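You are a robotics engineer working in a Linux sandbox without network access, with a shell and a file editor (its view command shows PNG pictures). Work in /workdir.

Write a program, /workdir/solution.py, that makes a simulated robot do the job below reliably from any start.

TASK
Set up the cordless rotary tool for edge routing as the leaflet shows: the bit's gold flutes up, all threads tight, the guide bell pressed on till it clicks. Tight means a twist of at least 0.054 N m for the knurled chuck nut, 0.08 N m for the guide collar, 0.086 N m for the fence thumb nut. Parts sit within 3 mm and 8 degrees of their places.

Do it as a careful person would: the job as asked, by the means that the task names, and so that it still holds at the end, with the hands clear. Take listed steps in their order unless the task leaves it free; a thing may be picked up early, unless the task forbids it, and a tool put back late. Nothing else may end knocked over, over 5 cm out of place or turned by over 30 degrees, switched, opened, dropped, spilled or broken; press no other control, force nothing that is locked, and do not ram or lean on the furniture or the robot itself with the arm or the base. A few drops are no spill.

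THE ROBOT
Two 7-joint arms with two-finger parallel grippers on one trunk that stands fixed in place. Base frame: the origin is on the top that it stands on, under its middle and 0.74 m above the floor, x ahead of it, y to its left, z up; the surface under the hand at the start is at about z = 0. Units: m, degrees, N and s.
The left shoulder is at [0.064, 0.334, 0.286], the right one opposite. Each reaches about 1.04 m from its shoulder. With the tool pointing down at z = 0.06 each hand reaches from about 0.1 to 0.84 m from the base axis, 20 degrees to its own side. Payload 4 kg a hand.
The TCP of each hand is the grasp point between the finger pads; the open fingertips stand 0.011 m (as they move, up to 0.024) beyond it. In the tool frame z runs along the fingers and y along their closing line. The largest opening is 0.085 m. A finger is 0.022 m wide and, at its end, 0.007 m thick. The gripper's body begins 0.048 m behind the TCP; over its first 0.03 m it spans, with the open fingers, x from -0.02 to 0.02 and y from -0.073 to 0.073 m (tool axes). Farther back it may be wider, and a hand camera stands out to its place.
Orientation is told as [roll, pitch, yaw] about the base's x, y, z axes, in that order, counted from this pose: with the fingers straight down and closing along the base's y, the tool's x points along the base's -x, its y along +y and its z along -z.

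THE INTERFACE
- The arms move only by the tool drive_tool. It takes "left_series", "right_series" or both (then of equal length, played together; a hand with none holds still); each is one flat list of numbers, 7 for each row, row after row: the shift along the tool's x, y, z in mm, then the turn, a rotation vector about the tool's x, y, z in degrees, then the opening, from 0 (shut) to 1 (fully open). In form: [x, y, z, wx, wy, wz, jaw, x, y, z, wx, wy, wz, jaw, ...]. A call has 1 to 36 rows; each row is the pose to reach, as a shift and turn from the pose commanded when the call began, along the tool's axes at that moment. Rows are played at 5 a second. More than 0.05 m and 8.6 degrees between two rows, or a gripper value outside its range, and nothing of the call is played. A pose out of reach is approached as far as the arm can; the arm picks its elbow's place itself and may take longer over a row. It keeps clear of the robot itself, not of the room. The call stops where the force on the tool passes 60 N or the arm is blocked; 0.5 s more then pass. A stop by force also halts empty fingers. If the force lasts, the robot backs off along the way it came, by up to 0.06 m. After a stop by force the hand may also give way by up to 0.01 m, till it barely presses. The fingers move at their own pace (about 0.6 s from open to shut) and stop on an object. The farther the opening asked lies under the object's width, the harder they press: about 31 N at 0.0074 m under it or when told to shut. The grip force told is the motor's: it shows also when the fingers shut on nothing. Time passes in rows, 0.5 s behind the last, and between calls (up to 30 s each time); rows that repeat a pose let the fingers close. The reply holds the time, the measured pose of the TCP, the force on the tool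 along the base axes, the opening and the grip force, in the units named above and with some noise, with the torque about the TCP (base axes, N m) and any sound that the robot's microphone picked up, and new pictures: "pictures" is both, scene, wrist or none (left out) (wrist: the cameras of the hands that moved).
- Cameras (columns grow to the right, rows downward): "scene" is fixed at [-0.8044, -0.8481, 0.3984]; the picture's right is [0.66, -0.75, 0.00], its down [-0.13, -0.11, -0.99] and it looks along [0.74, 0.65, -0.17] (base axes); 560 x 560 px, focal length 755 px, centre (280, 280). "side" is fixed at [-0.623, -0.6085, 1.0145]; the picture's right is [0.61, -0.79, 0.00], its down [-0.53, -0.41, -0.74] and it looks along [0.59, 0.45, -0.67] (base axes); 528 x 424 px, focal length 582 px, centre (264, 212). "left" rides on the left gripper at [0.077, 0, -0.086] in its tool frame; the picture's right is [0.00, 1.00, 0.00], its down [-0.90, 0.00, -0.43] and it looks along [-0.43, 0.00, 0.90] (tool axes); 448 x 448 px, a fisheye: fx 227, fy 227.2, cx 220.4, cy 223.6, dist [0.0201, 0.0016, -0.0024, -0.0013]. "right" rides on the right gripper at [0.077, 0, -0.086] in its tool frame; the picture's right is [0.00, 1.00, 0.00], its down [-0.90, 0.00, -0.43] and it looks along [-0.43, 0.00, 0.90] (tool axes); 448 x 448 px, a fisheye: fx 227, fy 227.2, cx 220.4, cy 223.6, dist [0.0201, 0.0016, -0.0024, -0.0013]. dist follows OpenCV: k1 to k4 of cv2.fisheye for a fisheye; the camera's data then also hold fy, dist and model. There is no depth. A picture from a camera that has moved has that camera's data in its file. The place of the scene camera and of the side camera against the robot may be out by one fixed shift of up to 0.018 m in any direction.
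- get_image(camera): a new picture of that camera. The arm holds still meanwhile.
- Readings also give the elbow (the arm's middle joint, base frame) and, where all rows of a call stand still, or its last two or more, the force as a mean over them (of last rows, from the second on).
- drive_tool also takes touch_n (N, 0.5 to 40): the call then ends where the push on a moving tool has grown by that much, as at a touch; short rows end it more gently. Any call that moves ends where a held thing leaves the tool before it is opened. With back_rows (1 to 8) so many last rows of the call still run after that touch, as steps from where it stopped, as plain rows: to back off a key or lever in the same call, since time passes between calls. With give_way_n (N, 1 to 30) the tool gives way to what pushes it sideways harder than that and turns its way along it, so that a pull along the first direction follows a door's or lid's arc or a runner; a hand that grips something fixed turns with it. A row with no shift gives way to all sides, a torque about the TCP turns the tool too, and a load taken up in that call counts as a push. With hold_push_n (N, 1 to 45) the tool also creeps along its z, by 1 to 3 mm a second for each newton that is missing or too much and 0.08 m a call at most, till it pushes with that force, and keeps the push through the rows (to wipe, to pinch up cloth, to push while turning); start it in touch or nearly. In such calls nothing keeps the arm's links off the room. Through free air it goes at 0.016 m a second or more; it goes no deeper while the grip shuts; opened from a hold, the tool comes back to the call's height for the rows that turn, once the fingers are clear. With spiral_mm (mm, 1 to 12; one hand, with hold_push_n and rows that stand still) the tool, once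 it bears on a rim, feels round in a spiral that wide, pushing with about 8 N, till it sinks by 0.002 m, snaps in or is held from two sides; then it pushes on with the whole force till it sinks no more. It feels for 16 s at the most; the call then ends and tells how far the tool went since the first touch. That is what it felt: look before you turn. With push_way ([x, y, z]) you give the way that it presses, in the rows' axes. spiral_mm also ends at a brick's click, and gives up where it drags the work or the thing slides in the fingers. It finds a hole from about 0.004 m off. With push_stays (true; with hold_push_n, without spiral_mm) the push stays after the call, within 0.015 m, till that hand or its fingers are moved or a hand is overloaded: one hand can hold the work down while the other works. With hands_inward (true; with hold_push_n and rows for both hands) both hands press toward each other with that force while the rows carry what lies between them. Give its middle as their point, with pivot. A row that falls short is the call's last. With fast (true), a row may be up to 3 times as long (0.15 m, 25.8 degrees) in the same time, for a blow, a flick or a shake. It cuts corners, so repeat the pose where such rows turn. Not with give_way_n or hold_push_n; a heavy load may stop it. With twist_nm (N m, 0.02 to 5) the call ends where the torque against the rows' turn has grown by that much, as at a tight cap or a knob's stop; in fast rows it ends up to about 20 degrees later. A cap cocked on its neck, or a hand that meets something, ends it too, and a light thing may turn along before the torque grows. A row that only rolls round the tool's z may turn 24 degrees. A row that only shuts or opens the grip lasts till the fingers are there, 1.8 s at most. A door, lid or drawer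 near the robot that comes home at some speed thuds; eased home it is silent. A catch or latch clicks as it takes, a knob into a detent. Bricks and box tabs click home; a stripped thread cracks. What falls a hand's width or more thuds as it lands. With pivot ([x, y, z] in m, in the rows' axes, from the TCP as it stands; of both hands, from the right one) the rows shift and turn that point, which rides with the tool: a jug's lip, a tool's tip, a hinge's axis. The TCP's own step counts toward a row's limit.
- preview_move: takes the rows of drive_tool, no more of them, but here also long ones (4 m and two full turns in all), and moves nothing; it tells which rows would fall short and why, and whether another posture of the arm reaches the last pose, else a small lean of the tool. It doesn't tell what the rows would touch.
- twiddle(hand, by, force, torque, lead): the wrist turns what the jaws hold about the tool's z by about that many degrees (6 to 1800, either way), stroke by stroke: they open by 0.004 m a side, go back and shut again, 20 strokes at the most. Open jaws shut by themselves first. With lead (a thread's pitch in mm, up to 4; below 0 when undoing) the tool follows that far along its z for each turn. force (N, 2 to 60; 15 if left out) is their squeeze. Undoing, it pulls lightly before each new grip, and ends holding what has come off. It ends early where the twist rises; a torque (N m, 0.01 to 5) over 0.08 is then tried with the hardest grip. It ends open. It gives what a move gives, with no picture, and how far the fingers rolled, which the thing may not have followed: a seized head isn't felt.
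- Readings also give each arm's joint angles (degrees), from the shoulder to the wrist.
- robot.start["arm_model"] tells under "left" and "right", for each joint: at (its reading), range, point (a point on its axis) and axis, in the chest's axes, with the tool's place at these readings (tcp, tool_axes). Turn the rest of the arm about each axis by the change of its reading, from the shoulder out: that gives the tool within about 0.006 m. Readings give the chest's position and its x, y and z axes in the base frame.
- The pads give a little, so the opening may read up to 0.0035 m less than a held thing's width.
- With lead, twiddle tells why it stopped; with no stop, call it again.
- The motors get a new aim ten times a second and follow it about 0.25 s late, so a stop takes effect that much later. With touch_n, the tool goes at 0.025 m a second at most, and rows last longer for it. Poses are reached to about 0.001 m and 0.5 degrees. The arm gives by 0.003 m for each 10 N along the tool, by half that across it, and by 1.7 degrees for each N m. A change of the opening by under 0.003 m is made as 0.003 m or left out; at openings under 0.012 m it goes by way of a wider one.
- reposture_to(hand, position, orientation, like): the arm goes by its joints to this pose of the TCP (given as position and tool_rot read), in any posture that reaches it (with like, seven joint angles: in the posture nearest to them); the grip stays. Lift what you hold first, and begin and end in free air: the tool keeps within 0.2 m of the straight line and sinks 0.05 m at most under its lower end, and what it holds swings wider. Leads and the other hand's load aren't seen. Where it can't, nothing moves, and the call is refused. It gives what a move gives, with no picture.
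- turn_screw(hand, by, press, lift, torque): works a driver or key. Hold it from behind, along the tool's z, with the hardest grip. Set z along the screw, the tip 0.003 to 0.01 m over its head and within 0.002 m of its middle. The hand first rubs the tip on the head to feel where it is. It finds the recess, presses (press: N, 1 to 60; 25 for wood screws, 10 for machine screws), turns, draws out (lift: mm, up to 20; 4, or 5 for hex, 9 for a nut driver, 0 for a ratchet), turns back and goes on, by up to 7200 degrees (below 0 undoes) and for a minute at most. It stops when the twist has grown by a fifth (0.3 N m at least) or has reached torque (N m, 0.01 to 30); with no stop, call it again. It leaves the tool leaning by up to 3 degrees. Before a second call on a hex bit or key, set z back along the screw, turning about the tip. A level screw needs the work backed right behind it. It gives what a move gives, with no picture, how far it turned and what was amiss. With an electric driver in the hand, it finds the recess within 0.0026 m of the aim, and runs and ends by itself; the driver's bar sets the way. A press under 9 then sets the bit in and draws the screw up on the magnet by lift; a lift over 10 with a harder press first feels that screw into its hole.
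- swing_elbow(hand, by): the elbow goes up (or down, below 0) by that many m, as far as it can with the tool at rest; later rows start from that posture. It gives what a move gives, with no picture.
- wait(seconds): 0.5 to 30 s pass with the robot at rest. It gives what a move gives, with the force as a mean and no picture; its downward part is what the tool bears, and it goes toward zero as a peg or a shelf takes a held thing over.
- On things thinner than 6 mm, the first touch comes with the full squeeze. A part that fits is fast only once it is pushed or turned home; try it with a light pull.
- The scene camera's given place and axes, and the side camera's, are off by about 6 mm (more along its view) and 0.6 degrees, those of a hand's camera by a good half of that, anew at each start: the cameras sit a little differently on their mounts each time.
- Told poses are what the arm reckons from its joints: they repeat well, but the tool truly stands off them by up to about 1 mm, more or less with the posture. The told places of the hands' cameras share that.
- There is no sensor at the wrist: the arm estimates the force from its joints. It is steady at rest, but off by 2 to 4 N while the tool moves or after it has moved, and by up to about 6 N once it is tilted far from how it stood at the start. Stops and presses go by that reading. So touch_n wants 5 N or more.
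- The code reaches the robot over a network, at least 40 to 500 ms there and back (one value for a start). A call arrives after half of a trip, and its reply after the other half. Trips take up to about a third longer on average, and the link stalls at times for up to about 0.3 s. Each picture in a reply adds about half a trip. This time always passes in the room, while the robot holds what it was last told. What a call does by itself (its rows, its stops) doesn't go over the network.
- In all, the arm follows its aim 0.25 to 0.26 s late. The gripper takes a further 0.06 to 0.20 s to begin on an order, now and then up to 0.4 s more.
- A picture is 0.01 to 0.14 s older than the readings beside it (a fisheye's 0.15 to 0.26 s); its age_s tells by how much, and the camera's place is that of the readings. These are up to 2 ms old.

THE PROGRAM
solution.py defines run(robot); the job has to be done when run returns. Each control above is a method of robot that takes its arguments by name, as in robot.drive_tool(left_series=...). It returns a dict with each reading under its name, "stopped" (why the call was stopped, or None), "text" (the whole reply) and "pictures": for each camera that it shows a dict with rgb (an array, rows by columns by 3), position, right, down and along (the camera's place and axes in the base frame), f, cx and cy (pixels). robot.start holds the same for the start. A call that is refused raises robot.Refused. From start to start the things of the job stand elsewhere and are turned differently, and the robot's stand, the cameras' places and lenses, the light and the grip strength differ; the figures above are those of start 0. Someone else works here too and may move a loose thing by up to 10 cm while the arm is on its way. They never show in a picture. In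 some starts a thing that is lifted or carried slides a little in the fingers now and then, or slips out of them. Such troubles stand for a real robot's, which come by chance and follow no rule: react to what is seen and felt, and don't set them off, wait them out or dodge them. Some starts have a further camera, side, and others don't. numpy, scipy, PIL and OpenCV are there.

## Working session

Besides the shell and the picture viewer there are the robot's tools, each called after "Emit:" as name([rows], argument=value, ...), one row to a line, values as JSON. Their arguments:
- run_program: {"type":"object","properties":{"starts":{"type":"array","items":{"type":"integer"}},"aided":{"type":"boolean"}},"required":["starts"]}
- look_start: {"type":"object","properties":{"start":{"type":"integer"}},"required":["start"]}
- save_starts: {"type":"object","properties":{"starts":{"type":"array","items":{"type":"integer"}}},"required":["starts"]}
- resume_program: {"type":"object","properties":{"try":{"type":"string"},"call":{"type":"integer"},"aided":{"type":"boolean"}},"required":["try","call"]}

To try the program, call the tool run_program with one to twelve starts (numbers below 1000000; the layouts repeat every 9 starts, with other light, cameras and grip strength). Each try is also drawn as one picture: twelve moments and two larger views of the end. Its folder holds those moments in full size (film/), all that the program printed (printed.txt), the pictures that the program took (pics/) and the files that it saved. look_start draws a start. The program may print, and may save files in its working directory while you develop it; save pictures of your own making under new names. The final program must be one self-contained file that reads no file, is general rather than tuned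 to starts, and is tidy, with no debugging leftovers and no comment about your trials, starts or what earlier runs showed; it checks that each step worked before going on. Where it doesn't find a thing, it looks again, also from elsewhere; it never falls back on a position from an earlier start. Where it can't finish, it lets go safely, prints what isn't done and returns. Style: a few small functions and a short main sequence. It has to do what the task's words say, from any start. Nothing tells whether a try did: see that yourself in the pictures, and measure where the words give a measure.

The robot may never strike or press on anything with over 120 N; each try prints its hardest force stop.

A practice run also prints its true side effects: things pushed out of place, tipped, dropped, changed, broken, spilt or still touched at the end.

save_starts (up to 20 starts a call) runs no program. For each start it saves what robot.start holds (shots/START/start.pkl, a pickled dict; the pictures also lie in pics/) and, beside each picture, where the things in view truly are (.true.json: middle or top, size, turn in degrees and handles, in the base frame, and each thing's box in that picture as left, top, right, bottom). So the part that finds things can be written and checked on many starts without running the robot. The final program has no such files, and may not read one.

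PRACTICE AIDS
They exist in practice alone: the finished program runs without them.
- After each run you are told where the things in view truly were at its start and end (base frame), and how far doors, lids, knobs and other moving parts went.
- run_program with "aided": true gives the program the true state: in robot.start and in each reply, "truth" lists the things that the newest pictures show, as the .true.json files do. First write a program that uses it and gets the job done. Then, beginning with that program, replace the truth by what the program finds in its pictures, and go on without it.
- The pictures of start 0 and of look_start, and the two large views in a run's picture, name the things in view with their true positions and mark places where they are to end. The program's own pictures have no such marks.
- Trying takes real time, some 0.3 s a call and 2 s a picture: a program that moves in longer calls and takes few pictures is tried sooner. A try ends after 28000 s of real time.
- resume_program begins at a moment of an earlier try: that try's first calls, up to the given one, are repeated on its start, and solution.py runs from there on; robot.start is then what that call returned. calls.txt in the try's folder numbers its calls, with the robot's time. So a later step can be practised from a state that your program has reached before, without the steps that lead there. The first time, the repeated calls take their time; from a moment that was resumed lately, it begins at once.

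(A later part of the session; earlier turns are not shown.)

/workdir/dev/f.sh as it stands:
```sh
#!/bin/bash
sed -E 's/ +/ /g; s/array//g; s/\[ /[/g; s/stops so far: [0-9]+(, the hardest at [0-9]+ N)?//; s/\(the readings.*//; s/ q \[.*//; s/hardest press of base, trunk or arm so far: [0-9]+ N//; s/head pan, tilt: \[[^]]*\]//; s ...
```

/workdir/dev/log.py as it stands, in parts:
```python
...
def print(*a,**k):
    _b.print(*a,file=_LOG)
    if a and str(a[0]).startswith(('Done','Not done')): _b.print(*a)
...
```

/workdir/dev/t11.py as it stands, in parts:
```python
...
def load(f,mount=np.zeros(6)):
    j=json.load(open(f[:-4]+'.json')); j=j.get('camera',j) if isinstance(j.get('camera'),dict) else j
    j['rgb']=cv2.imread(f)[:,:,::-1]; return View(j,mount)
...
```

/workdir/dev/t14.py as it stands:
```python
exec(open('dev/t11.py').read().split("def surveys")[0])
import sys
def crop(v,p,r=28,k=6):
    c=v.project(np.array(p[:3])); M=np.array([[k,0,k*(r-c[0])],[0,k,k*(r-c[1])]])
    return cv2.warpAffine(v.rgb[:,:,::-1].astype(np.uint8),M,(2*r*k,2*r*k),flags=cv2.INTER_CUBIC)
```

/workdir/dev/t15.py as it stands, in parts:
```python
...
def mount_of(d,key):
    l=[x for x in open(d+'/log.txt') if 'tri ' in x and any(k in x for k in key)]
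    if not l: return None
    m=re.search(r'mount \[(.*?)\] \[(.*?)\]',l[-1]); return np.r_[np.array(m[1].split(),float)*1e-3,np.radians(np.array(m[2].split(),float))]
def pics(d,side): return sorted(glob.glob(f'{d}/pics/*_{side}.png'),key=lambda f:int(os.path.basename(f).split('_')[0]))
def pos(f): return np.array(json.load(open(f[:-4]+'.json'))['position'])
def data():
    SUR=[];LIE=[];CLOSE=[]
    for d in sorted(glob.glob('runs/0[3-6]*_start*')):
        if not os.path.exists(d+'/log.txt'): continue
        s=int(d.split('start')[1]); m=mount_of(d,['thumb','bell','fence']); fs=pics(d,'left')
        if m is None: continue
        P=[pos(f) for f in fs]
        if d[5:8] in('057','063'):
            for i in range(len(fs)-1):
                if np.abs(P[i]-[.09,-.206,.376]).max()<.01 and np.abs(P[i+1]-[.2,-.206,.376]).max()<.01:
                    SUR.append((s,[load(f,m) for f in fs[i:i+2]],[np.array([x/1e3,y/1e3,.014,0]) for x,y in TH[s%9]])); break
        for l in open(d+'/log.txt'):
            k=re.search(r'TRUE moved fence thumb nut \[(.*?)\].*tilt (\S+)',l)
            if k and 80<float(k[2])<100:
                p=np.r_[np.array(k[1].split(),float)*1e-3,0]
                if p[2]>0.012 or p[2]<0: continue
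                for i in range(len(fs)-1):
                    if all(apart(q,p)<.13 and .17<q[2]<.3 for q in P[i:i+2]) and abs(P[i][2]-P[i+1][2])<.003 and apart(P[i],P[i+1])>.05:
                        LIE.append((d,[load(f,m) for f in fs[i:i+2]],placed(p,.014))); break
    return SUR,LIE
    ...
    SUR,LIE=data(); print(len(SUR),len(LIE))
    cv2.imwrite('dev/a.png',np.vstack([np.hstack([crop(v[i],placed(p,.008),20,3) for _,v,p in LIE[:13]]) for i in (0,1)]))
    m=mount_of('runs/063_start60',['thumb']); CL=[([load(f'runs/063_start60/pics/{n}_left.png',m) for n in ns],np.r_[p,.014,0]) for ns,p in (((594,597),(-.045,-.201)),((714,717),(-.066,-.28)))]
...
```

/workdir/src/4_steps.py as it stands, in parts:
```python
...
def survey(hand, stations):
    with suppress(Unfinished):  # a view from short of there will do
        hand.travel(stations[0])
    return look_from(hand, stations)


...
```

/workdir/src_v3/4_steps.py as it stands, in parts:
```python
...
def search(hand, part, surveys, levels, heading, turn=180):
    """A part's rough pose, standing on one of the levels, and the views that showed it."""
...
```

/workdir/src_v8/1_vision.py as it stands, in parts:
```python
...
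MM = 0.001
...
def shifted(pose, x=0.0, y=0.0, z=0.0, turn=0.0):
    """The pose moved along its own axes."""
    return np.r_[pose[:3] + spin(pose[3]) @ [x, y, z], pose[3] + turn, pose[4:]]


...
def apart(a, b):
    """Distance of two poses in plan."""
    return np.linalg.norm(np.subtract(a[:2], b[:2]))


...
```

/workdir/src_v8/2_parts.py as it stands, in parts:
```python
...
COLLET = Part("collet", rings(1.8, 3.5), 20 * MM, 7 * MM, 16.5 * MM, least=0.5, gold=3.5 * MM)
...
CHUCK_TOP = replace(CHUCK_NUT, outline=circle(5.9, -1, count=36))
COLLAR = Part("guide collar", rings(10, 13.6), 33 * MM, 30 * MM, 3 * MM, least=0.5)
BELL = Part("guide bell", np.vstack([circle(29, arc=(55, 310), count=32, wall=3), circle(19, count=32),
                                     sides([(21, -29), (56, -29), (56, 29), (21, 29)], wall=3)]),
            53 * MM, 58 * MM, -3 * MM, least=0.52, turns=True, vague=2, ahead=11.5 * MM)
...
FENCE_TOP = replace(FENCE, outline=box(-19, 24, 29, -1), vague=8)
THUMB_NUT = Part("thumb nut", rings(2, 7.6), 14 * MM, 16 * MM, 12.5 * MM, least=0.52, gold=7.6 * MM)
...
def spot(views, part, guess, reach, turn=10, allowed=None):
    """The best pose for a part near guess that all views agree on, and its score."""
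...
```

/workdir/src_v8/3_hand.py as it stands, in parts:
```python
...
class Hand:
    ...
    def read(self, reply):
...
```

View /workdir/runs/065_start70/film.png

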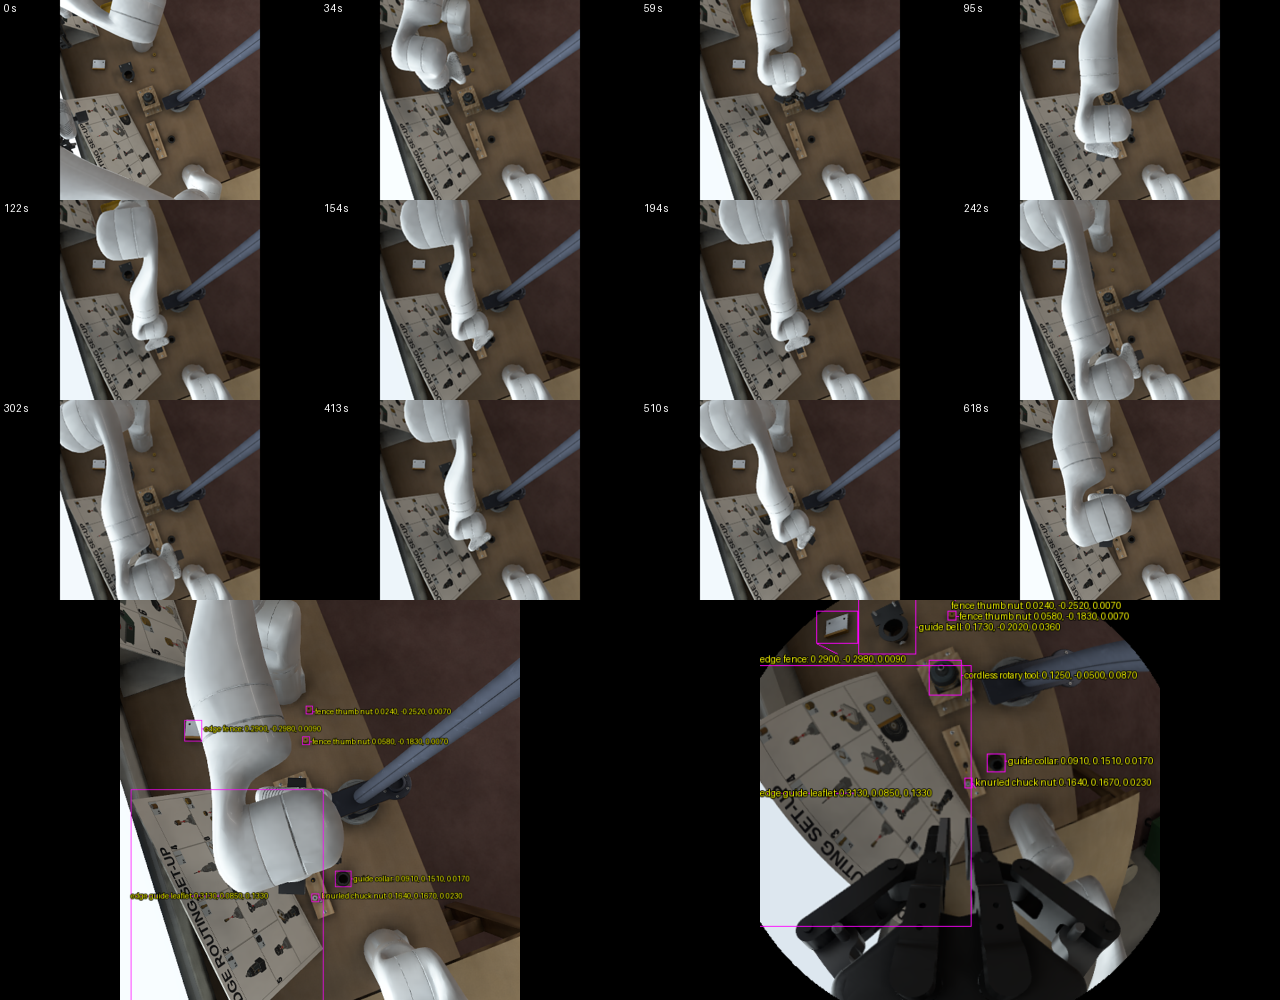

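```bash
cd /workdir && cat dev/t11.py | head -20; grep "tri " runs/065_start70/log.txt | cut -c1-260 | head; cat > dev/t16.py <<'E'
exec(open('dev/t15.py').read().split("def data")[0])
d='runs/065_start70'; m=mount_of(d,['shaft'])
ns=[47,59,63,72,76,82,120,131,135,143,146,152]
ims=[]
for n in ns:
    v=load(f'{d}/pics/{n:03d}_right.png',m); im=crop(v,[.155,.08,.028],26,5); cv2.putText(im,str(n),(3,15),0,.5,(0,255,255)); ims.append(im)
cv2.imwrite('dev/a.png',np.vstack([np.hstack(ims[i:i+4]) for i in (0,4,8)]))
E
python3 dev/t16.py
```

```text
import glob,json,re,sys,os,cv2,numpy as np
exec(open('src/1_vision.py').read()+open('src/2_parts.py').read())
def load(f,mount=np.zeros(6)):
    j=json.load(open(f[:-4]+'.json')); j=j.get('camera',j) if isinstance(j.get('camera'),dict) else j
    j['rgb']=cv2.imread(f)[:,:,::-1]; return View(j,mount)
def surveys():
    out={}
    for d in sorted(glob.glob('runs/*_start*')):
        s=int(d.split('start')[1]); fs=sorted(glob.glob(d+'/pics/*_right.png'))
        if len(fs)<3: continue
        try: v=[load(f) for f in fs[1:3]]
        except Exception as e: continue
        if all(abs(x.position[2]-0.376)<0.01 and abs(x.position[0]-0.113)<0.01 for x in v) and abs(v[0].position[1]+0.08)<0.01: out[s]=v
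    return out
if __name__=='__main__':
    S=surveys(); print(len(S))
    L={'top':STAND,'foot':Part('f',box(-65,65,41,-1),6*MM,turns=True),
       'top-1':Part('f',box(-42.5,42.5,42.5,-1),46*MM,turns=True),
       'hole':Part('f',box(-23,23,23,1),46*MM,turns=True)}
    for z in (110,120,130,140):
  tri tool shaft [125.05 -51.34 166.96 -90.  ] guess [123.52 -52.19 167.   -90.  ] mount [-0.98  1.87 -5.89] [-0.1   0.18 -0.1 ] each [122.48 -48.81 167.   -90.  ] [122.92 -48.7  167.   -90.  ]
  tri collet [154.87  78.68  32.74 180.  ] guess [154.37  78.74  33.   180.  ] mount [-0.96  1.85 -5.97] [-0.12  0.2  -0.09] each [154.95  78.96  33.   180.  ] [154.66  78.72  33.   180.  ]
  tri collet [152.11  78.73  32.6  180.  ] guess [151.73  78.58  33.   180.  ] mount [-0.96  1.79 -6.14] [-0.16  0.25 -0.07] each [152.22  79.23  33.   180.  ] [151.82  78.66  33.   180.  ]
  tri collet [157.72  81.95  20.   180.  ] guess [157.46  77.47  20.   180.  ] mount [-0.96  1.79 -6.14] [-0.16  0.25 -0.07] each [157.72  81.95  20.   180.  ]
  tri collet [152.05  78.98  33.03 180.  ] guess [152.33  80.33  33.   180.  ] mount [-0.95  1.84 -6.06] [-0.15  0.22 -0.08] each [152.07  78.78  33.   180.  ] [152.1   79.14  33.   180.  ]
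  tri collet [156.78  75.3   20.87 180.  ] guess [152.89  82.16  20.   180.  ] mount [-1.2   1.73 -6.4 ] [-0.14  0.35 -0.1 ] each [156.28  75.13  20.   180.  ] [157.4   74.48  20.   180.  ]
  tri collet [152.08  78.91  32.62 180.  ] guess [150.52  78.16  33.   180.  ] mount [-1.2   1.77 -6.37] [-0.14  0.34 -0.09] each [152.29  78.92  33.   180.  ] [151.99  79.27  33.   180.  ]
  tri collet [152.24  78.74  32.64 180.  ] guess [150.68  77.96  33.   180.  ] mount [-1.19  1.79 -6.38] [-0.14  0.34 -0.09] each [152.4   78.97  33.   180.  ] [152.06  78.89  33.   180.  ]
  tri collet [152.21  78.5   33.   180.  ] guess [151.67  78.94  33.   180.  ] mount [-1.19  1.79 -6.38] [-0.14  0.34 -0.09] each [152.21  78.5   33.   180.  ]
```

View /workdir/dev/a.png

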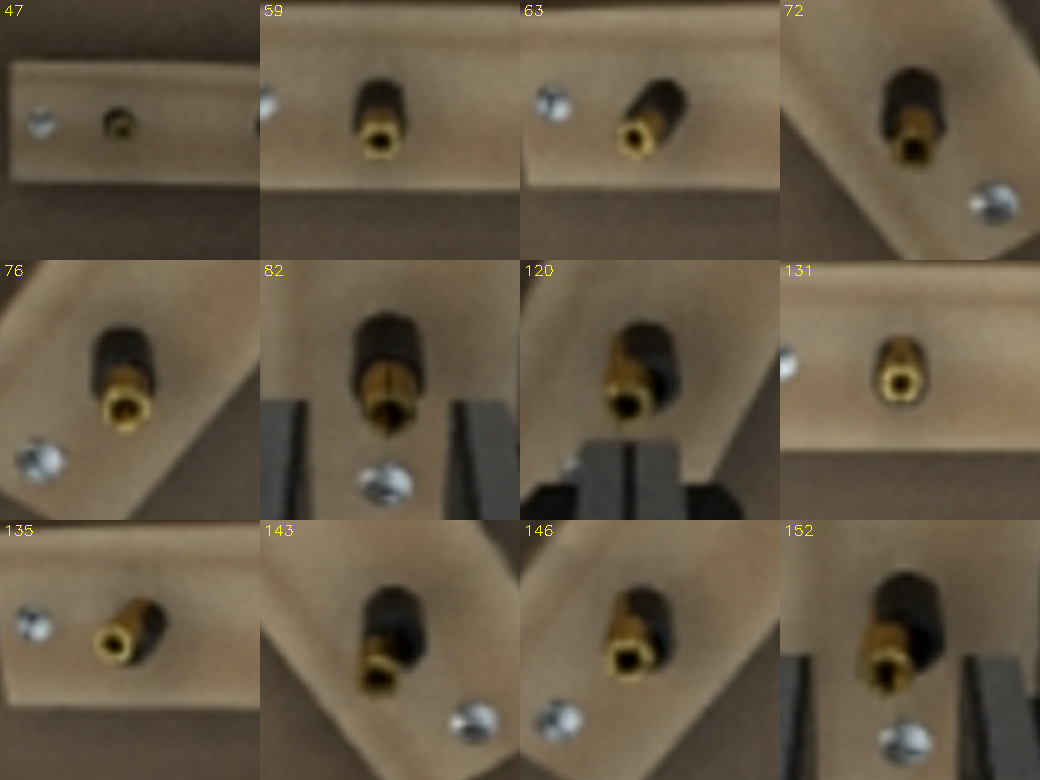

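```bash
cd /workdir; python3 - <<'E'
import glob,re
for d in sorted(glob.glob('runs/0[4-6]*_start*')):
    try: L=open(d+'/log.txt').read().split('\n')
    except: continue
    i=next((k for k,l in enumerate(L) if 'plan collet' in l),None)
    if i is None or 'Step: finding' not in '\n'.join(L[:3]): continue
    out=[]
    for l in L[i:]:
        if 'hold collet' in l: break
        m=re.search(r'shut (\S+) \[(.*?)\]',l)
        if m: out.append('%.1f@%.1f'%(float(m[1])*1e3,float(m[2].split()[2])))
    if any(float(o.split('@')[0])>7.6 for o in out): print(d[5:],out)
    n=globals().get('n',0)+1
print(n)
E
```

```text
049_start1 ['10.0@47.5', '9.6@48.2', '10.0@48.4', '10.4@48.4', '10.0@48.7', '10.0@48.1', '10.4@47.7', '10.0@47.8']
065_start70 ['10.1@48.9', '13.2@49.8', '7.2@48.4', '6.7@48.4']
50
```

```bash
cd /workdir && awk '/Step: first thumb/{f=1} f' runs/065_start78/log.txt | grep -v SCORE | dev/f.sh 200 | head -120
```

```text
Step: first thumb nut
 spot #630 thumb nut 2 [88.74 -150.86 14 -90 ] 0.77
 plan thumb nut [84.31 -153.41 28.53 -150 15 ] [-150.0]
 ease [83.55 -153.62 28.53 -150 15 ] [84 -153.2 28.1]
 settle #645 [83.55 -153.62 28.53 -150 15 ] miss [0.25 0.22 -0.03]
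 shut 0.0148 [83.9 -153.4 28.4] [-0.6, -2.6, -0.9]
 hold thumb nut 0.0 [-0.81 0 15.13] lean 15.0
 free place #649 [43.91 -173.42 28.4 -150 15 ]
 ease [43.91 -173.42 24.4 -150 15 ] [43.9 -173.2 28.6]
 spot #667 thumb nut 2 [48.89 -171.63 14 -90 ] 0.75
 plan thumb nut [48.89 -171.63 26.5 -135 0 ] [-170.0, -100.0]
 ease [48.2 -171.65 26.8 -135 0 ] [48.5 -171 27.1]
 settle #687 [48.2 -171.65 26.8 -135 0 ] miss [-0.1 0.05 0 ]
 shut 0.0157 [48.1 -171.6 27 ] [-0.8, -1.8, -1.7]
 hold thumb nut 0.0 [-0.01 0 12.7 ] lean 0.0
 settle #703 [144.8 -95.61 257.7 -90 0 ] miss [0.1 -0.19 0 ]
 ease [144.31 -96.22 243.7 -90 0 ] [144.4 -96.4 247.2]
 lower [-3.0, 0.0, 5.2] top [144.4 -96.39 234.5 -90 ]
 ! #709 t=1310 l [145 -95.8 248.4] [-1.6, -0.6, -2.0] w 0.0239 fingers rolled: 720.0 | strokes: 5

 ! #714 t=1372 l [143.8 -94.7 244.3] [-2.3, -2.5, -0.7] w 0.0239 fingers rolled: 720.0 | strokes: 5

 ! #716 t=1422 l [144.4 -96 243.6] [-0.5, -2.3, -0.9] w 0.0239 fingers rolled: 720.0 | strokes: 5

 ! #721 t=1448 l [145.3 -94.5 243.3] [-1.2, -0.3, -1.0] w 0.0239 fingers rolled: 12.0 | strokes: 2 | stopped: the twist at the wrist rose to the torque asked for

== #730 t 1463.0 real 1245
Step: second thumb nut
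 spot #740 thumb nut 2 [-44.86 -201.65 14 -90 ] 0.69
 plan thumb nut [-44.86 -201.65 26.5 -90 0 ] [-125.0, -55.0]
 ease [-44.92 -201.31 26.88 -90 0 ] [-45 -201.8 27.4]
 settle #761 [-44.92 -201.31 26.88 -90 0 ] miss [-0.18 -0.29 0.32]
 shut 0.0151 [-45 -201.5 27.2] [-1.6, -0.8, -0.4]
 hold thumb nut 0.0 [-0.16 0 12.82] lean 0.0
 ! #768 t=1514 l [35.7 -144.1 170.7] [-1.2, -0.8, -0.8] w 0.0 stopped in row 5 (left hand): the held thing left the tool; the commanded pose is now the measured one
 SHORT [36.37 -143.55 269.82 -90 0 ] [35.7 -144.1 170.7] [90.8, 30.1, -3.1, 92.8, 2.0, 57.2, -4.9]
Trying again: the thumb nut slipped out of the fingers.
 not sighted #779 thumb nut
 not sighted #779 thumb nut
 not sighted #785 thumb nut
 not sighted #785 thumb nut
 spot #795 thumb nut 2 [37.59 -177.59 14 -90 ] 0.65
 suspects #795 thumb nut [([37.68, -177.41, 10.8 ])]
 sight_fallen #804 thumb nut [37.68 -177.41 10.8 ] (0.0, None, ([36.52, -177.02, 14 , 0 ]))
 plan thumb nut [36.52 -177.02 26.5 -135 0 ] [-170.0, -100.0]
 ! #806 t=1563 l [37.2 -127.2 290.1] [-1.6, -1.7, -2.5] w 0.0851 heard: thud
 not sighted #814 thumb nut
 not sighted #814 thumb nut
Trying again: the thumb nut is not where it should be.
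 spot #825 thumb nut 2 [4.52 -54.87 14 -90 ] 0.60
 suspects #825 thumb nut [([5.53, -56.88, 10.8 ])]
Trying again: the thumb nut is where the hand cannot get at it.
 spot #839 thumb nut 2 [3.88 -54.13 14 -90 ] 0.61
 suspects #839 thumb nut [([5.68, -56.93, 10.8 ])]
Trying again: the thumb nut is where the hand cannot get at it.
 spot #853 thumb nut 2 [181.44 -481.18 14 -90 ] 0.34
 suspects #853 thumb nut [([7.33, -53.14, 10.8 ]), ([75.33, -163.14, 10.8 ])]
 sight_fallen #862 thumb nut [75.33 -163.14 10.8 ] None
 spot #871 thumb nut 2 [6.21 -54.03 14 -90 ] 0.58
 suspects #871 thumb nut [([8.42, -58.85, 10.8 ]), ([224.42, -81.85, 10.8 ]), ([204.42, -84.85, 10.8 ])]
 sight_fallen #880 thumb nut [224.42 -81.85 10.8 ] None
 sight_fallen #890 thumb nut [204.42 -84.85 10.8 ] None
Trying again: the thumb nut is where the hand cannot get at it.
 spot #900 thumb nut 2 [182 -482.31 14 -90 ] 0.35
 suspects #900 thumb nut [([75.17, -163.5 , 10.8 ]), ([4.17, -53.5 , 10.8 ])]
 sight_fallen #909 thumb nut [75.17 -163.5 10.8 ] None
 spot #919 thumb nut 2 [4.62 -55.74 14 -90 ] 0.50
 suspects #919 thumb nut [([6.59, -57.91, 10.8 ]), ([210.59, -83.91, 10.8 ])]
 sight_fallen #929 thumb nut [210.59 -83.91 10.8 ] None
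 spot #938 thumb nut 2 [4.24 -54.64 14 -90 ] 0.57
 suspects #938 thumb nut [([5.14, -57.28, 10.8 ])]
Trying again: the thumb nut is where the hand cannot get at it.
 spot #952 thumb nut 2 [5.8 -54.84 14 -90 ] 0.57
 suspects #952 thumb nut [([7.97, -57.81, 10.8 ]), ([209.97, -83.81, 10.8 ])]
 sight_fallen #961 thumb nut [209.97 -83.81 10.8 ] None
Trying again: the thumb nut is where the hand cannot get at it.
 spot #971 thumb nut 2 [6.49 -55.14 14 -90 ] 0.55
 suspects #971 thumb nut [([6.51, -57.95, 10.8 ]), ([208.51, -83.95, 10.8 ])]
 sight_fallen #981 thumb nut [208.51 -83.95 10.8 ] None
Trying again: the thumb nut is where the hand cannot get at it.
 spot #991 thumb nut 2 [5.9 -54.27 14 -90 ] 0.50
 suspects #991 thumb nut [([7.04, -58 , 10.8 ]), ([209.04, -84 , 10.8 ])]
 sight_fallen #1001 thumb nut [209.04 -84 10.8 ] None
 spot #1010 thumb nut 2 [5 -53.93 14 -90 ] 0.58
 suspects #1010 thumb nut [([6.19, -57.51, 10.8 ])]
Trying again: the thumb nut is where the hand cannot get at it.
 spot #1024 thumb nut 2 [5.55 -55.83 14 -90 ] 0.56
 suspects #1024 thumb nut [([8.58, -58.06, 10.8 ]), ([208.58, -84.06, 10.8 ])]
 sight_fallen #1033 thumb nut [208.58 -84.06 10.8 ] None
Trying again: the thumb nut is where the hand cannot get at it.
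 spot #1043 thumb nut 2 [6.77 -53.96 14 -90 ] 0.52
 suspects #1043 thumb nut [([7.13, -57.71, 10.8 ]), ([209.13, -84.71, 10.8 ])]
 sight_fallen #1052 thumb nut [209.13 -84.71 10.8 ] None
Trying again: the thumb nut is where the hand cannot get at it.
 spot #1062 thumb nut 2 [4.8 -53.71 14 -90 ] 0.49
 suspects #1062 thumb nut [([6.89, -57.6 , 10.8 ]), ([208.89, -83.6 , 10.8 ])]
 sight_fallen #1071 thumb nut [208.89 -83.6 10.8 ] None
 spot #1080 thumb nut 2 [4.69 -54.46 14 -90 ] 0.56
 suspects #1080 thumb nut [([5.84, -57.17, 10.8 ])]
Trying again: the thumb nut is where the hand cannot get at it.
Not done: second thumb nut, and the steps after it (the thumb nut could not be put in its place).
maxrss MB 576 cpu 162
```

View /workdir/runs/065_start78/film.png

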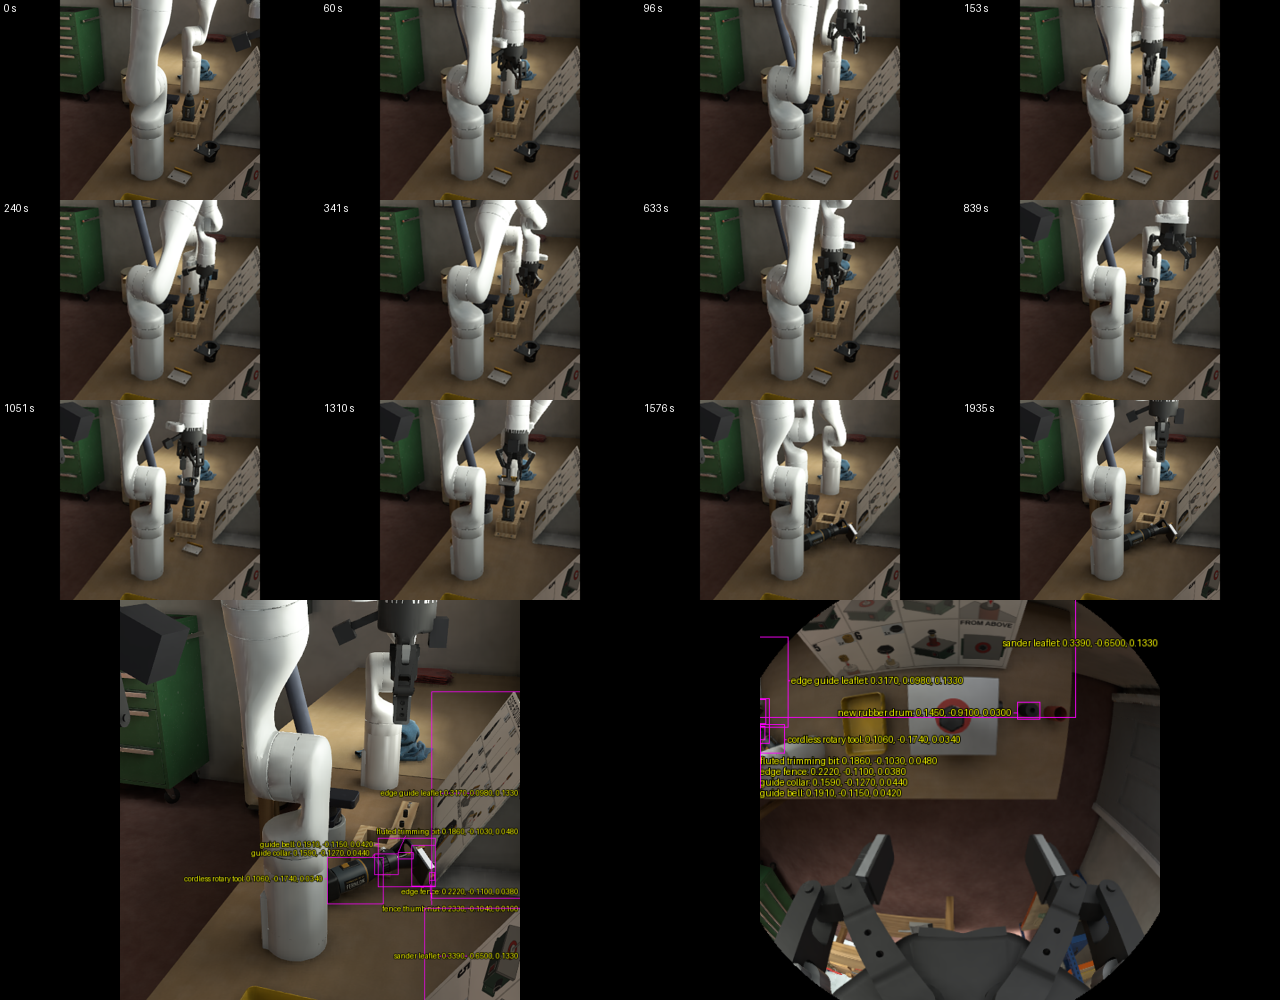

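```bash
cd /workdir && python3 - <<'E'
import glob,re,collections,numpy as np
D=collections.defaultdict(list)
for d in sorted(glob.glob('runs/065_start*')):
    if d.endswith(('70',)): continue
    for l in open(d+'/log.txt'):
        if 'heard: thud' in l and d.endswith('78') and '#806' in l: break
        m=re.search(r'SCORE (\S+) (\S+) (\S+)',l)
        if m: D[m[1],m[2]].append((float(m[3]),d[-2:]))
        m=re.search(r'spot #\d+ (\D+) 2 \[.*\] (\S+)',l)
        if m: D[m[1],'survey(abs)'].append((float(m[2]),d[-2:]))
for k,v in sorted(D.items()):
    v.sort(); print(k,len(v),' '.join('%.2f(%s)'%x for x in v[:5]),'med %.2f'%np.median([x[0] for x in v]))
E
```

```text
('bit', 'survey(abs)') 11 0.24(78) 0.27(79) 0.28(72) 0.30(69) 0.30(76) med 0.30
('chuck nut', 'survey(abs)') 12 0.96(74) 0.97(69) 0.97(71) 0.97(72) 0.97(73) med 0.97
('chuck_nut', 'calibrate') 55 0.03(78) 0.12(71) 0.16(79) 0.17(78) 0.18(79) med 0.27
('chuck_nut', 'check_hold') 22 0.04(78) 0.10(71) 0.13(80) 0.20(74) 0.35(76) med 0.37
('chuck_nut', 'pick') 23 0.10(78) 0.20(75) 0.21(71) 0.32(78) 0.33(71) med 0.37
('chuck_nut', 'sight_on_tool') 22 0.22(80) 0.24(72) 0.27(76) 0.28(69) 0.28(71) med 0.31
('chuck_nut', 'take') 12 0.08(78) 0.13(71) 0.20(74) 0.20(80) 0.36(75) med 0.37
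('collet', 'check_hold') 22 0.17(78) 0.22(73) 0.24(71) 0.28(80) 0.29(72) med 0.36
('collet', 'pick') 21 0.19(69) 0.19(72) 0.22(72) 0.22(78) 0.22(79) med 0.27
('collet', 'sight_on_tool') 22 0.31(77) 0.33(72) 0.33(80) 0.34(72) 0.37(77) med 0.40
('collet', 'survey(abs)') 11 0.66(73) 0.71(72) 0.72(79) 0.73(69) 0.73(80) med 0.74
('collet', 'take') 11 0.21(78) 0.22(73) 0.23(72) 0.25(79) 0.26(75) med 0.29
('fence', 'pick') 31 -0.45(73) -0.44(73) 0.30(78) 0.34(69) 0.35(74) med 0.38
('fence', 'sight_on_tool') 30 -0.45(78) -0.42(78) -0.35(78) -0.33(78) -0.27(78) med 0.33
('fence', 'survey(abs)') 17 0.85(78) 0.89(69) 0.92(69) 0.94(74) 0.94(74) med 0.96
('fence', 'take') 16 -0.54(74) 0.35(78) 0.37(69) 0.37(73) 0.38(69) med 0.38
('guide bell', 'survey(abs)') 11 0.72(72) 0.74(80) 0.75(74) 0.76(71) 0.78(78) med 0.79
('guide collar', 'survey(abs)') 11 0.78(78) 0.78(79) 0.79(77) 0.80(72) 0.81(71) med 0.82
('guide_bell', 'pick') 22 0.24(73) 0.27(76) 0.28(73) 0.28(79) 0.28(80) med 0.32
('guide_bell', 'sight_on_tool') 22 0.13(75) 0.13(76) 0.13(78) 0.15(71) 0.15(79) med 0.18
('guide_bell', 'take') 11 0.33(72) 0.34(79) 0.35(74) 0.35(76) 0.36(71) med 0.36
('guide_collar', 'check_hold') 22 0.24(69) 0.26(78) 0.35(71) 0.35(72) 0.36(80) med 0.41
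('guide_collar', 'pick') 22 0.27(78) 0.31(71) 0.33(69) 0.36(79) 0.37(79) med 0.40
('guide_collar', 'sight_on_tool') 22 0.07(78) 0.19(77) 0.21(71) 0.24(69) 0.24(76) med 0.25
('guide_collar', 'take') 11 0.31(69) 0.32(78) 0.36(71) 0.36(77) 0.40(72) med 0.40
('rack', 'survey(abs)') 11 0.97(76) 0.97(78) 0.97(79) 0.98(69) 0.98(71) med 0.98
('thumb nut', 'survey(abs)') 28 0.64(71) 0.65(78) 0.69(78) 0.74(71) 0.75(78) med 0.83
('thumb_nut', 'check_hold') 43 0.13(76) 0.16(75) 0.17(71) 0.17(72) 0.19(75) med 0.24
('thumb_nut', 'pick') 47 0.19(71) 0.20(71) 0.23(71) 0.24(72) 0.25(78) med 0.40
('thumb_nut', 'sight_on_tool') 46 -0.35(78) -0.23(78) -0.22(78) -0.18(78) 0.25(79) med 0.38
('thumb_nut', 'take') 27 0.17(71) 0.20(71) 0.20(72) 0.22(78) 0.24(69) med 0.32
('tool stand', 'survey(abs)') 11 0.65(74) 0.67(72) 0.68(76) 0.69(69) 0.69(71) med 0.69
('tool_shaft', 'calibrate') 55 0.13(78) 0.23(73) 0.25(72) 0.33(78) 0.35(72) med 0.38
```

```bash
cd /workdir && cat > dev/t17.py <<'E'
exec(open('dev/t15.py').read().split("def data")[0])
import collections
from multiprocessing import Pool
def one(d):
    out=[]
    t=open(d+'/log.txt').read()
    def tri(k):
        m=re.search(r'tri %s \[(.*?)\].*?mount \[(.*?)\] \[(.*?)\]'%k,t if k!='chuck nut' else t.split('Step: guide bell')[1])
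        return np.array(m[1].split(),float)*[MM,MM,MM,1],np.r_[np.array(m[2].split(),float)*1e-3,np.radians(np.array(m[3].split(),float))]
    shaft,mr=tri('tool shaft'); nut,ml=tri('chuck nut'); bell=shifted(nut,z=26.5*MM)
    G={'right':(mr,[(COLLET,shifted(shaft,z=8*MM)),(CHUCK_TOP,shifted(shaft,z=13*MM)),(COLLAR,shifted(shaft,z=7.5*MM))]),
       'left':(ml,[(BELL,bell),(FENCE_TOP,shifted(bell,x=32*MM,z=10*MM)),(THUMB_NUT,shifted(bell,45*MM,-20*MM,24*MM))])}
    for side,(m,gs) in G.items():
        fs=[f for f in pics(d,side)[1:] if 0.30<pos(f)[2]<0.36 and apart(pos(f),shaft)<0.135]
        vs=[load(f,m) for f in fs]
        for p,g in gs:
            out.append((p.name,d[5:],[round(float(spot([v],replace(p,gold=0),g,4*MM)[1]),2) for v in vs]))
    return out
if __name__=='__main__':
    ds=[d for d in sorted(glob.glob('runs/06[35]_start*')) if 'Done:' in open(d+'/log.txt').read() or d.endswith('78')]
    R=sum(Pool(4).map(one,ds),[])
    for n in dict.fromkeys(r[0] for r in R):
        print(n)
        for r in [r for r in R if r[0]==n][::5]: print('  ',r[1],' '.join('%d'%(100*x) for x in r[2]))
        print('  hist',np.histogram(sum([r[2] for r in R if r[0]==n],[]),np.arange(0.25,0.8,0.05))[0])
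E
nproc; time python3 dev/t17.py
```

```text
2
collet
   063_start57 86 89 74 91 88 86 55 70 63 43 44 52 43 48
   063_start63 87 90 89 89 93 96 60 72 70 37 44 48 36 45
   063_start68 88 87 86 92 92 89 63 66 64 45 47 60 44 47
   065_start74 87 92 88 93 92 94 64 62 67 40 48 54 45 43
   065_start79 87 86 90 89 88 78 70 65 56 49 48 56 49 50
  hist [ 0  0  4 24 48 28 26 26 15  7]
chuck nut
   063_start57 28 28 25 43 37 43 39 28 28 89 92 96 91 96
   063_start63 40 42 24 32 47 37 28 32 37 91 89 95 92 93
   063_start68 35 51 31 34 34 50 40 33 43 90 90 95 89 91
   065_start74 28 34 36 34 38 55 39 47 34 93 90 97 93 92
   065_start79 39 54 19 40 42 51 37 35 56 93 91 95 94 92
  hist [19 37 48 36 32 12  7  2  0  0]
guide collar
   063_start57 7 13 9 10 10 19 16 9 12 9 10 20 76 78
   063_start63 13 23 14 19 6 17 12 22 14 9 9 13 81 72
   063_start68 7 13 15 13 13 11 16 12 11 11 15 15 74 72
   065_start74 7 14 10 11 6 15 8 16 12 14 10 18 80 83
   065_start79 9 12 7 10 10 11 10 11 8 6 11 5 77 74
  hist [ 0  0  0  0  0  0  1  0  3 11]
guide bell
   063_start57 6 23 0 72 68 28 42 50 23 27 44 16 39 34
   063_start63 8 27 2 69 70 21 48 48 26 30 46 24 23 22 38 25
   063_start68 2 32 1 69 71 28 43 47 28 27 44 21 39 25
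   065_start74 6 21 3 71 68 27 41 48 25 25 43 18 41 30
   065_start79 -1 33 3 71 67 26 46 47 30 28 50 21 37 36
  hist [58 29 22 33 33 15  1  2 18 25]
fence
   063_start57 21 15 14 16 20 19 98 94 76 81 94 56 87 77
   063_start63 32 24 26 26 20 22 96 83 74 84 88 70 67 68 85 75
   063_start68 30 30 19 15 16 25 97 86 77 84 85 67 86 76
   065_start74 22 7 32 19 12 28 98 95 75 84 93 63 85 80
   065_start79 30 28 15 30 18 21 98 83 77 79 88 62 88 82
  hist [26 17  8  4  0  0  2  9 13 14]
thumb nut
   063_start57 28 25 11 19 25 11 35 28 32 43 28 44 92 87
   063_start63 25 32 35 24 25 16 40 28 33 46 33 28 34 39 89 88
   063_start68 30 25 21 16 26 27 37 34 20 32 27 43 93 87
   065_start74 20 27 23 18 18 12 28 32 35 28 35 38 94 91
   065_start79 24 23 21 22 26 12 32 27 25 25 34 37 93 84
  hist [64 53 38 18  8  0  0  0  0  0]
real	0m15.854s
user	0m28.759s
sys	0m1.065s
```

```bash
cd /workdir && grep -h "spot #.* \(chuck nut\|guide collar\|bit\) 2" runs/0[3-6]*/log.txt | awk '{print $3,$4,$NF}' | sed 's/bit 2/bit x/' | awk '($1=="chuck"&&$3<0.9)||($1=="guide"&&$3<0.74)||($1=="bit"&&$3<0.26)' | sort | uniq -c | awk '{printf "%s:%s(%s) ",$2,$4,$1}'; cat dev/sub.py dev/res.py dev/e2.py
```

```text
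bit:-0.00(1) bit:0.00(2) bit:0.01(6) bit:0.02(28) bit:0.03(41) bit:0.04(24) bit:0.05(37) bit:0.06(19) bit:0.07(8) bit:0.08(5) bit:0.09(1) bit:0.23(2) bit:0.24(2) bit:0.25(2) chuck:0.47(1) chuck:0.48(2) chuck:0.49(3) chuck:0.50(3) chuck:0.51(3) chuck:0.52(2) chuck:0.53(4) chuck:0.54(3) chuck:0.55(3) chuck:0.56(5) chuck:0.57(2) chuck:0.58(3) chuck:0.59(2) chuck:0.61(4) chuck:0.62(1) chuck:0.63(4) chuck:0.64(1) chuck:0.65(2) chuck:0.68(2) chuck:0.70(1) chuck:0.71(1) chuck:0.72(1) chuck:0.75(1) chuck:0.76(2) chuck:0.81(1) chuck:0.85(1) chuck:0.88(2) P='/workdir/src/2_parts.py'; H='/workdir/src/3_hand.py'; S='/workdir/src/4_steps.py'; V='/workdir/src/1_vision.py'
def sub(f,a,b,n=1):
    s=open(f).read(); assert s.count(a)>=1,(f,a); assert n==0 or s.count(a)==n,(a,s.count(a)); open(f,'w').write(s.replace(a,b))
def between(f,a,b,new):
    s=open(f).read(); i=s.index(a); j=s.index(b,i+1) if b else len(s); open(f,'w').write(s[:i]+new+s[j:])

def resume_from(robot,state):
    left,right=Hand(robot,'left'),Hand(robot,'right'); bench=Bench.__new__(Bench)
    now=[dict(h.__dict__) for h in (left,right)]
    _load(state,left,right,bench)
    for h,d in zip((left,right),now):
        h.__dict__.update({k:v for k,v in d.items() if k not in('mount','mount_weight')}); h.jaw=h.width
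    _BENCH[0]=bench
    return left,right,bench

def run(robot):
    robot=_Robot(robot)
    left,right,bench=resume_from(robot,'/workdir/runs/063_start60/s642.state')
    bench.add_leaflet([right.look()], bench.shaft[1] - 0.6)
    bell=np.r_[125.2*MM,-49.7*MM,0.2065,-90]
    try: screw_on(left, bench, THUMB_NUT, shifted(bell, 45 * MM, -20*MM, 24 * MM), entry=6 * MM, travel=3.6 * MM, lead=0.7, torque=0.15)
    except Unfinished as t: print('Not done',t)
    withdraw(left)
```

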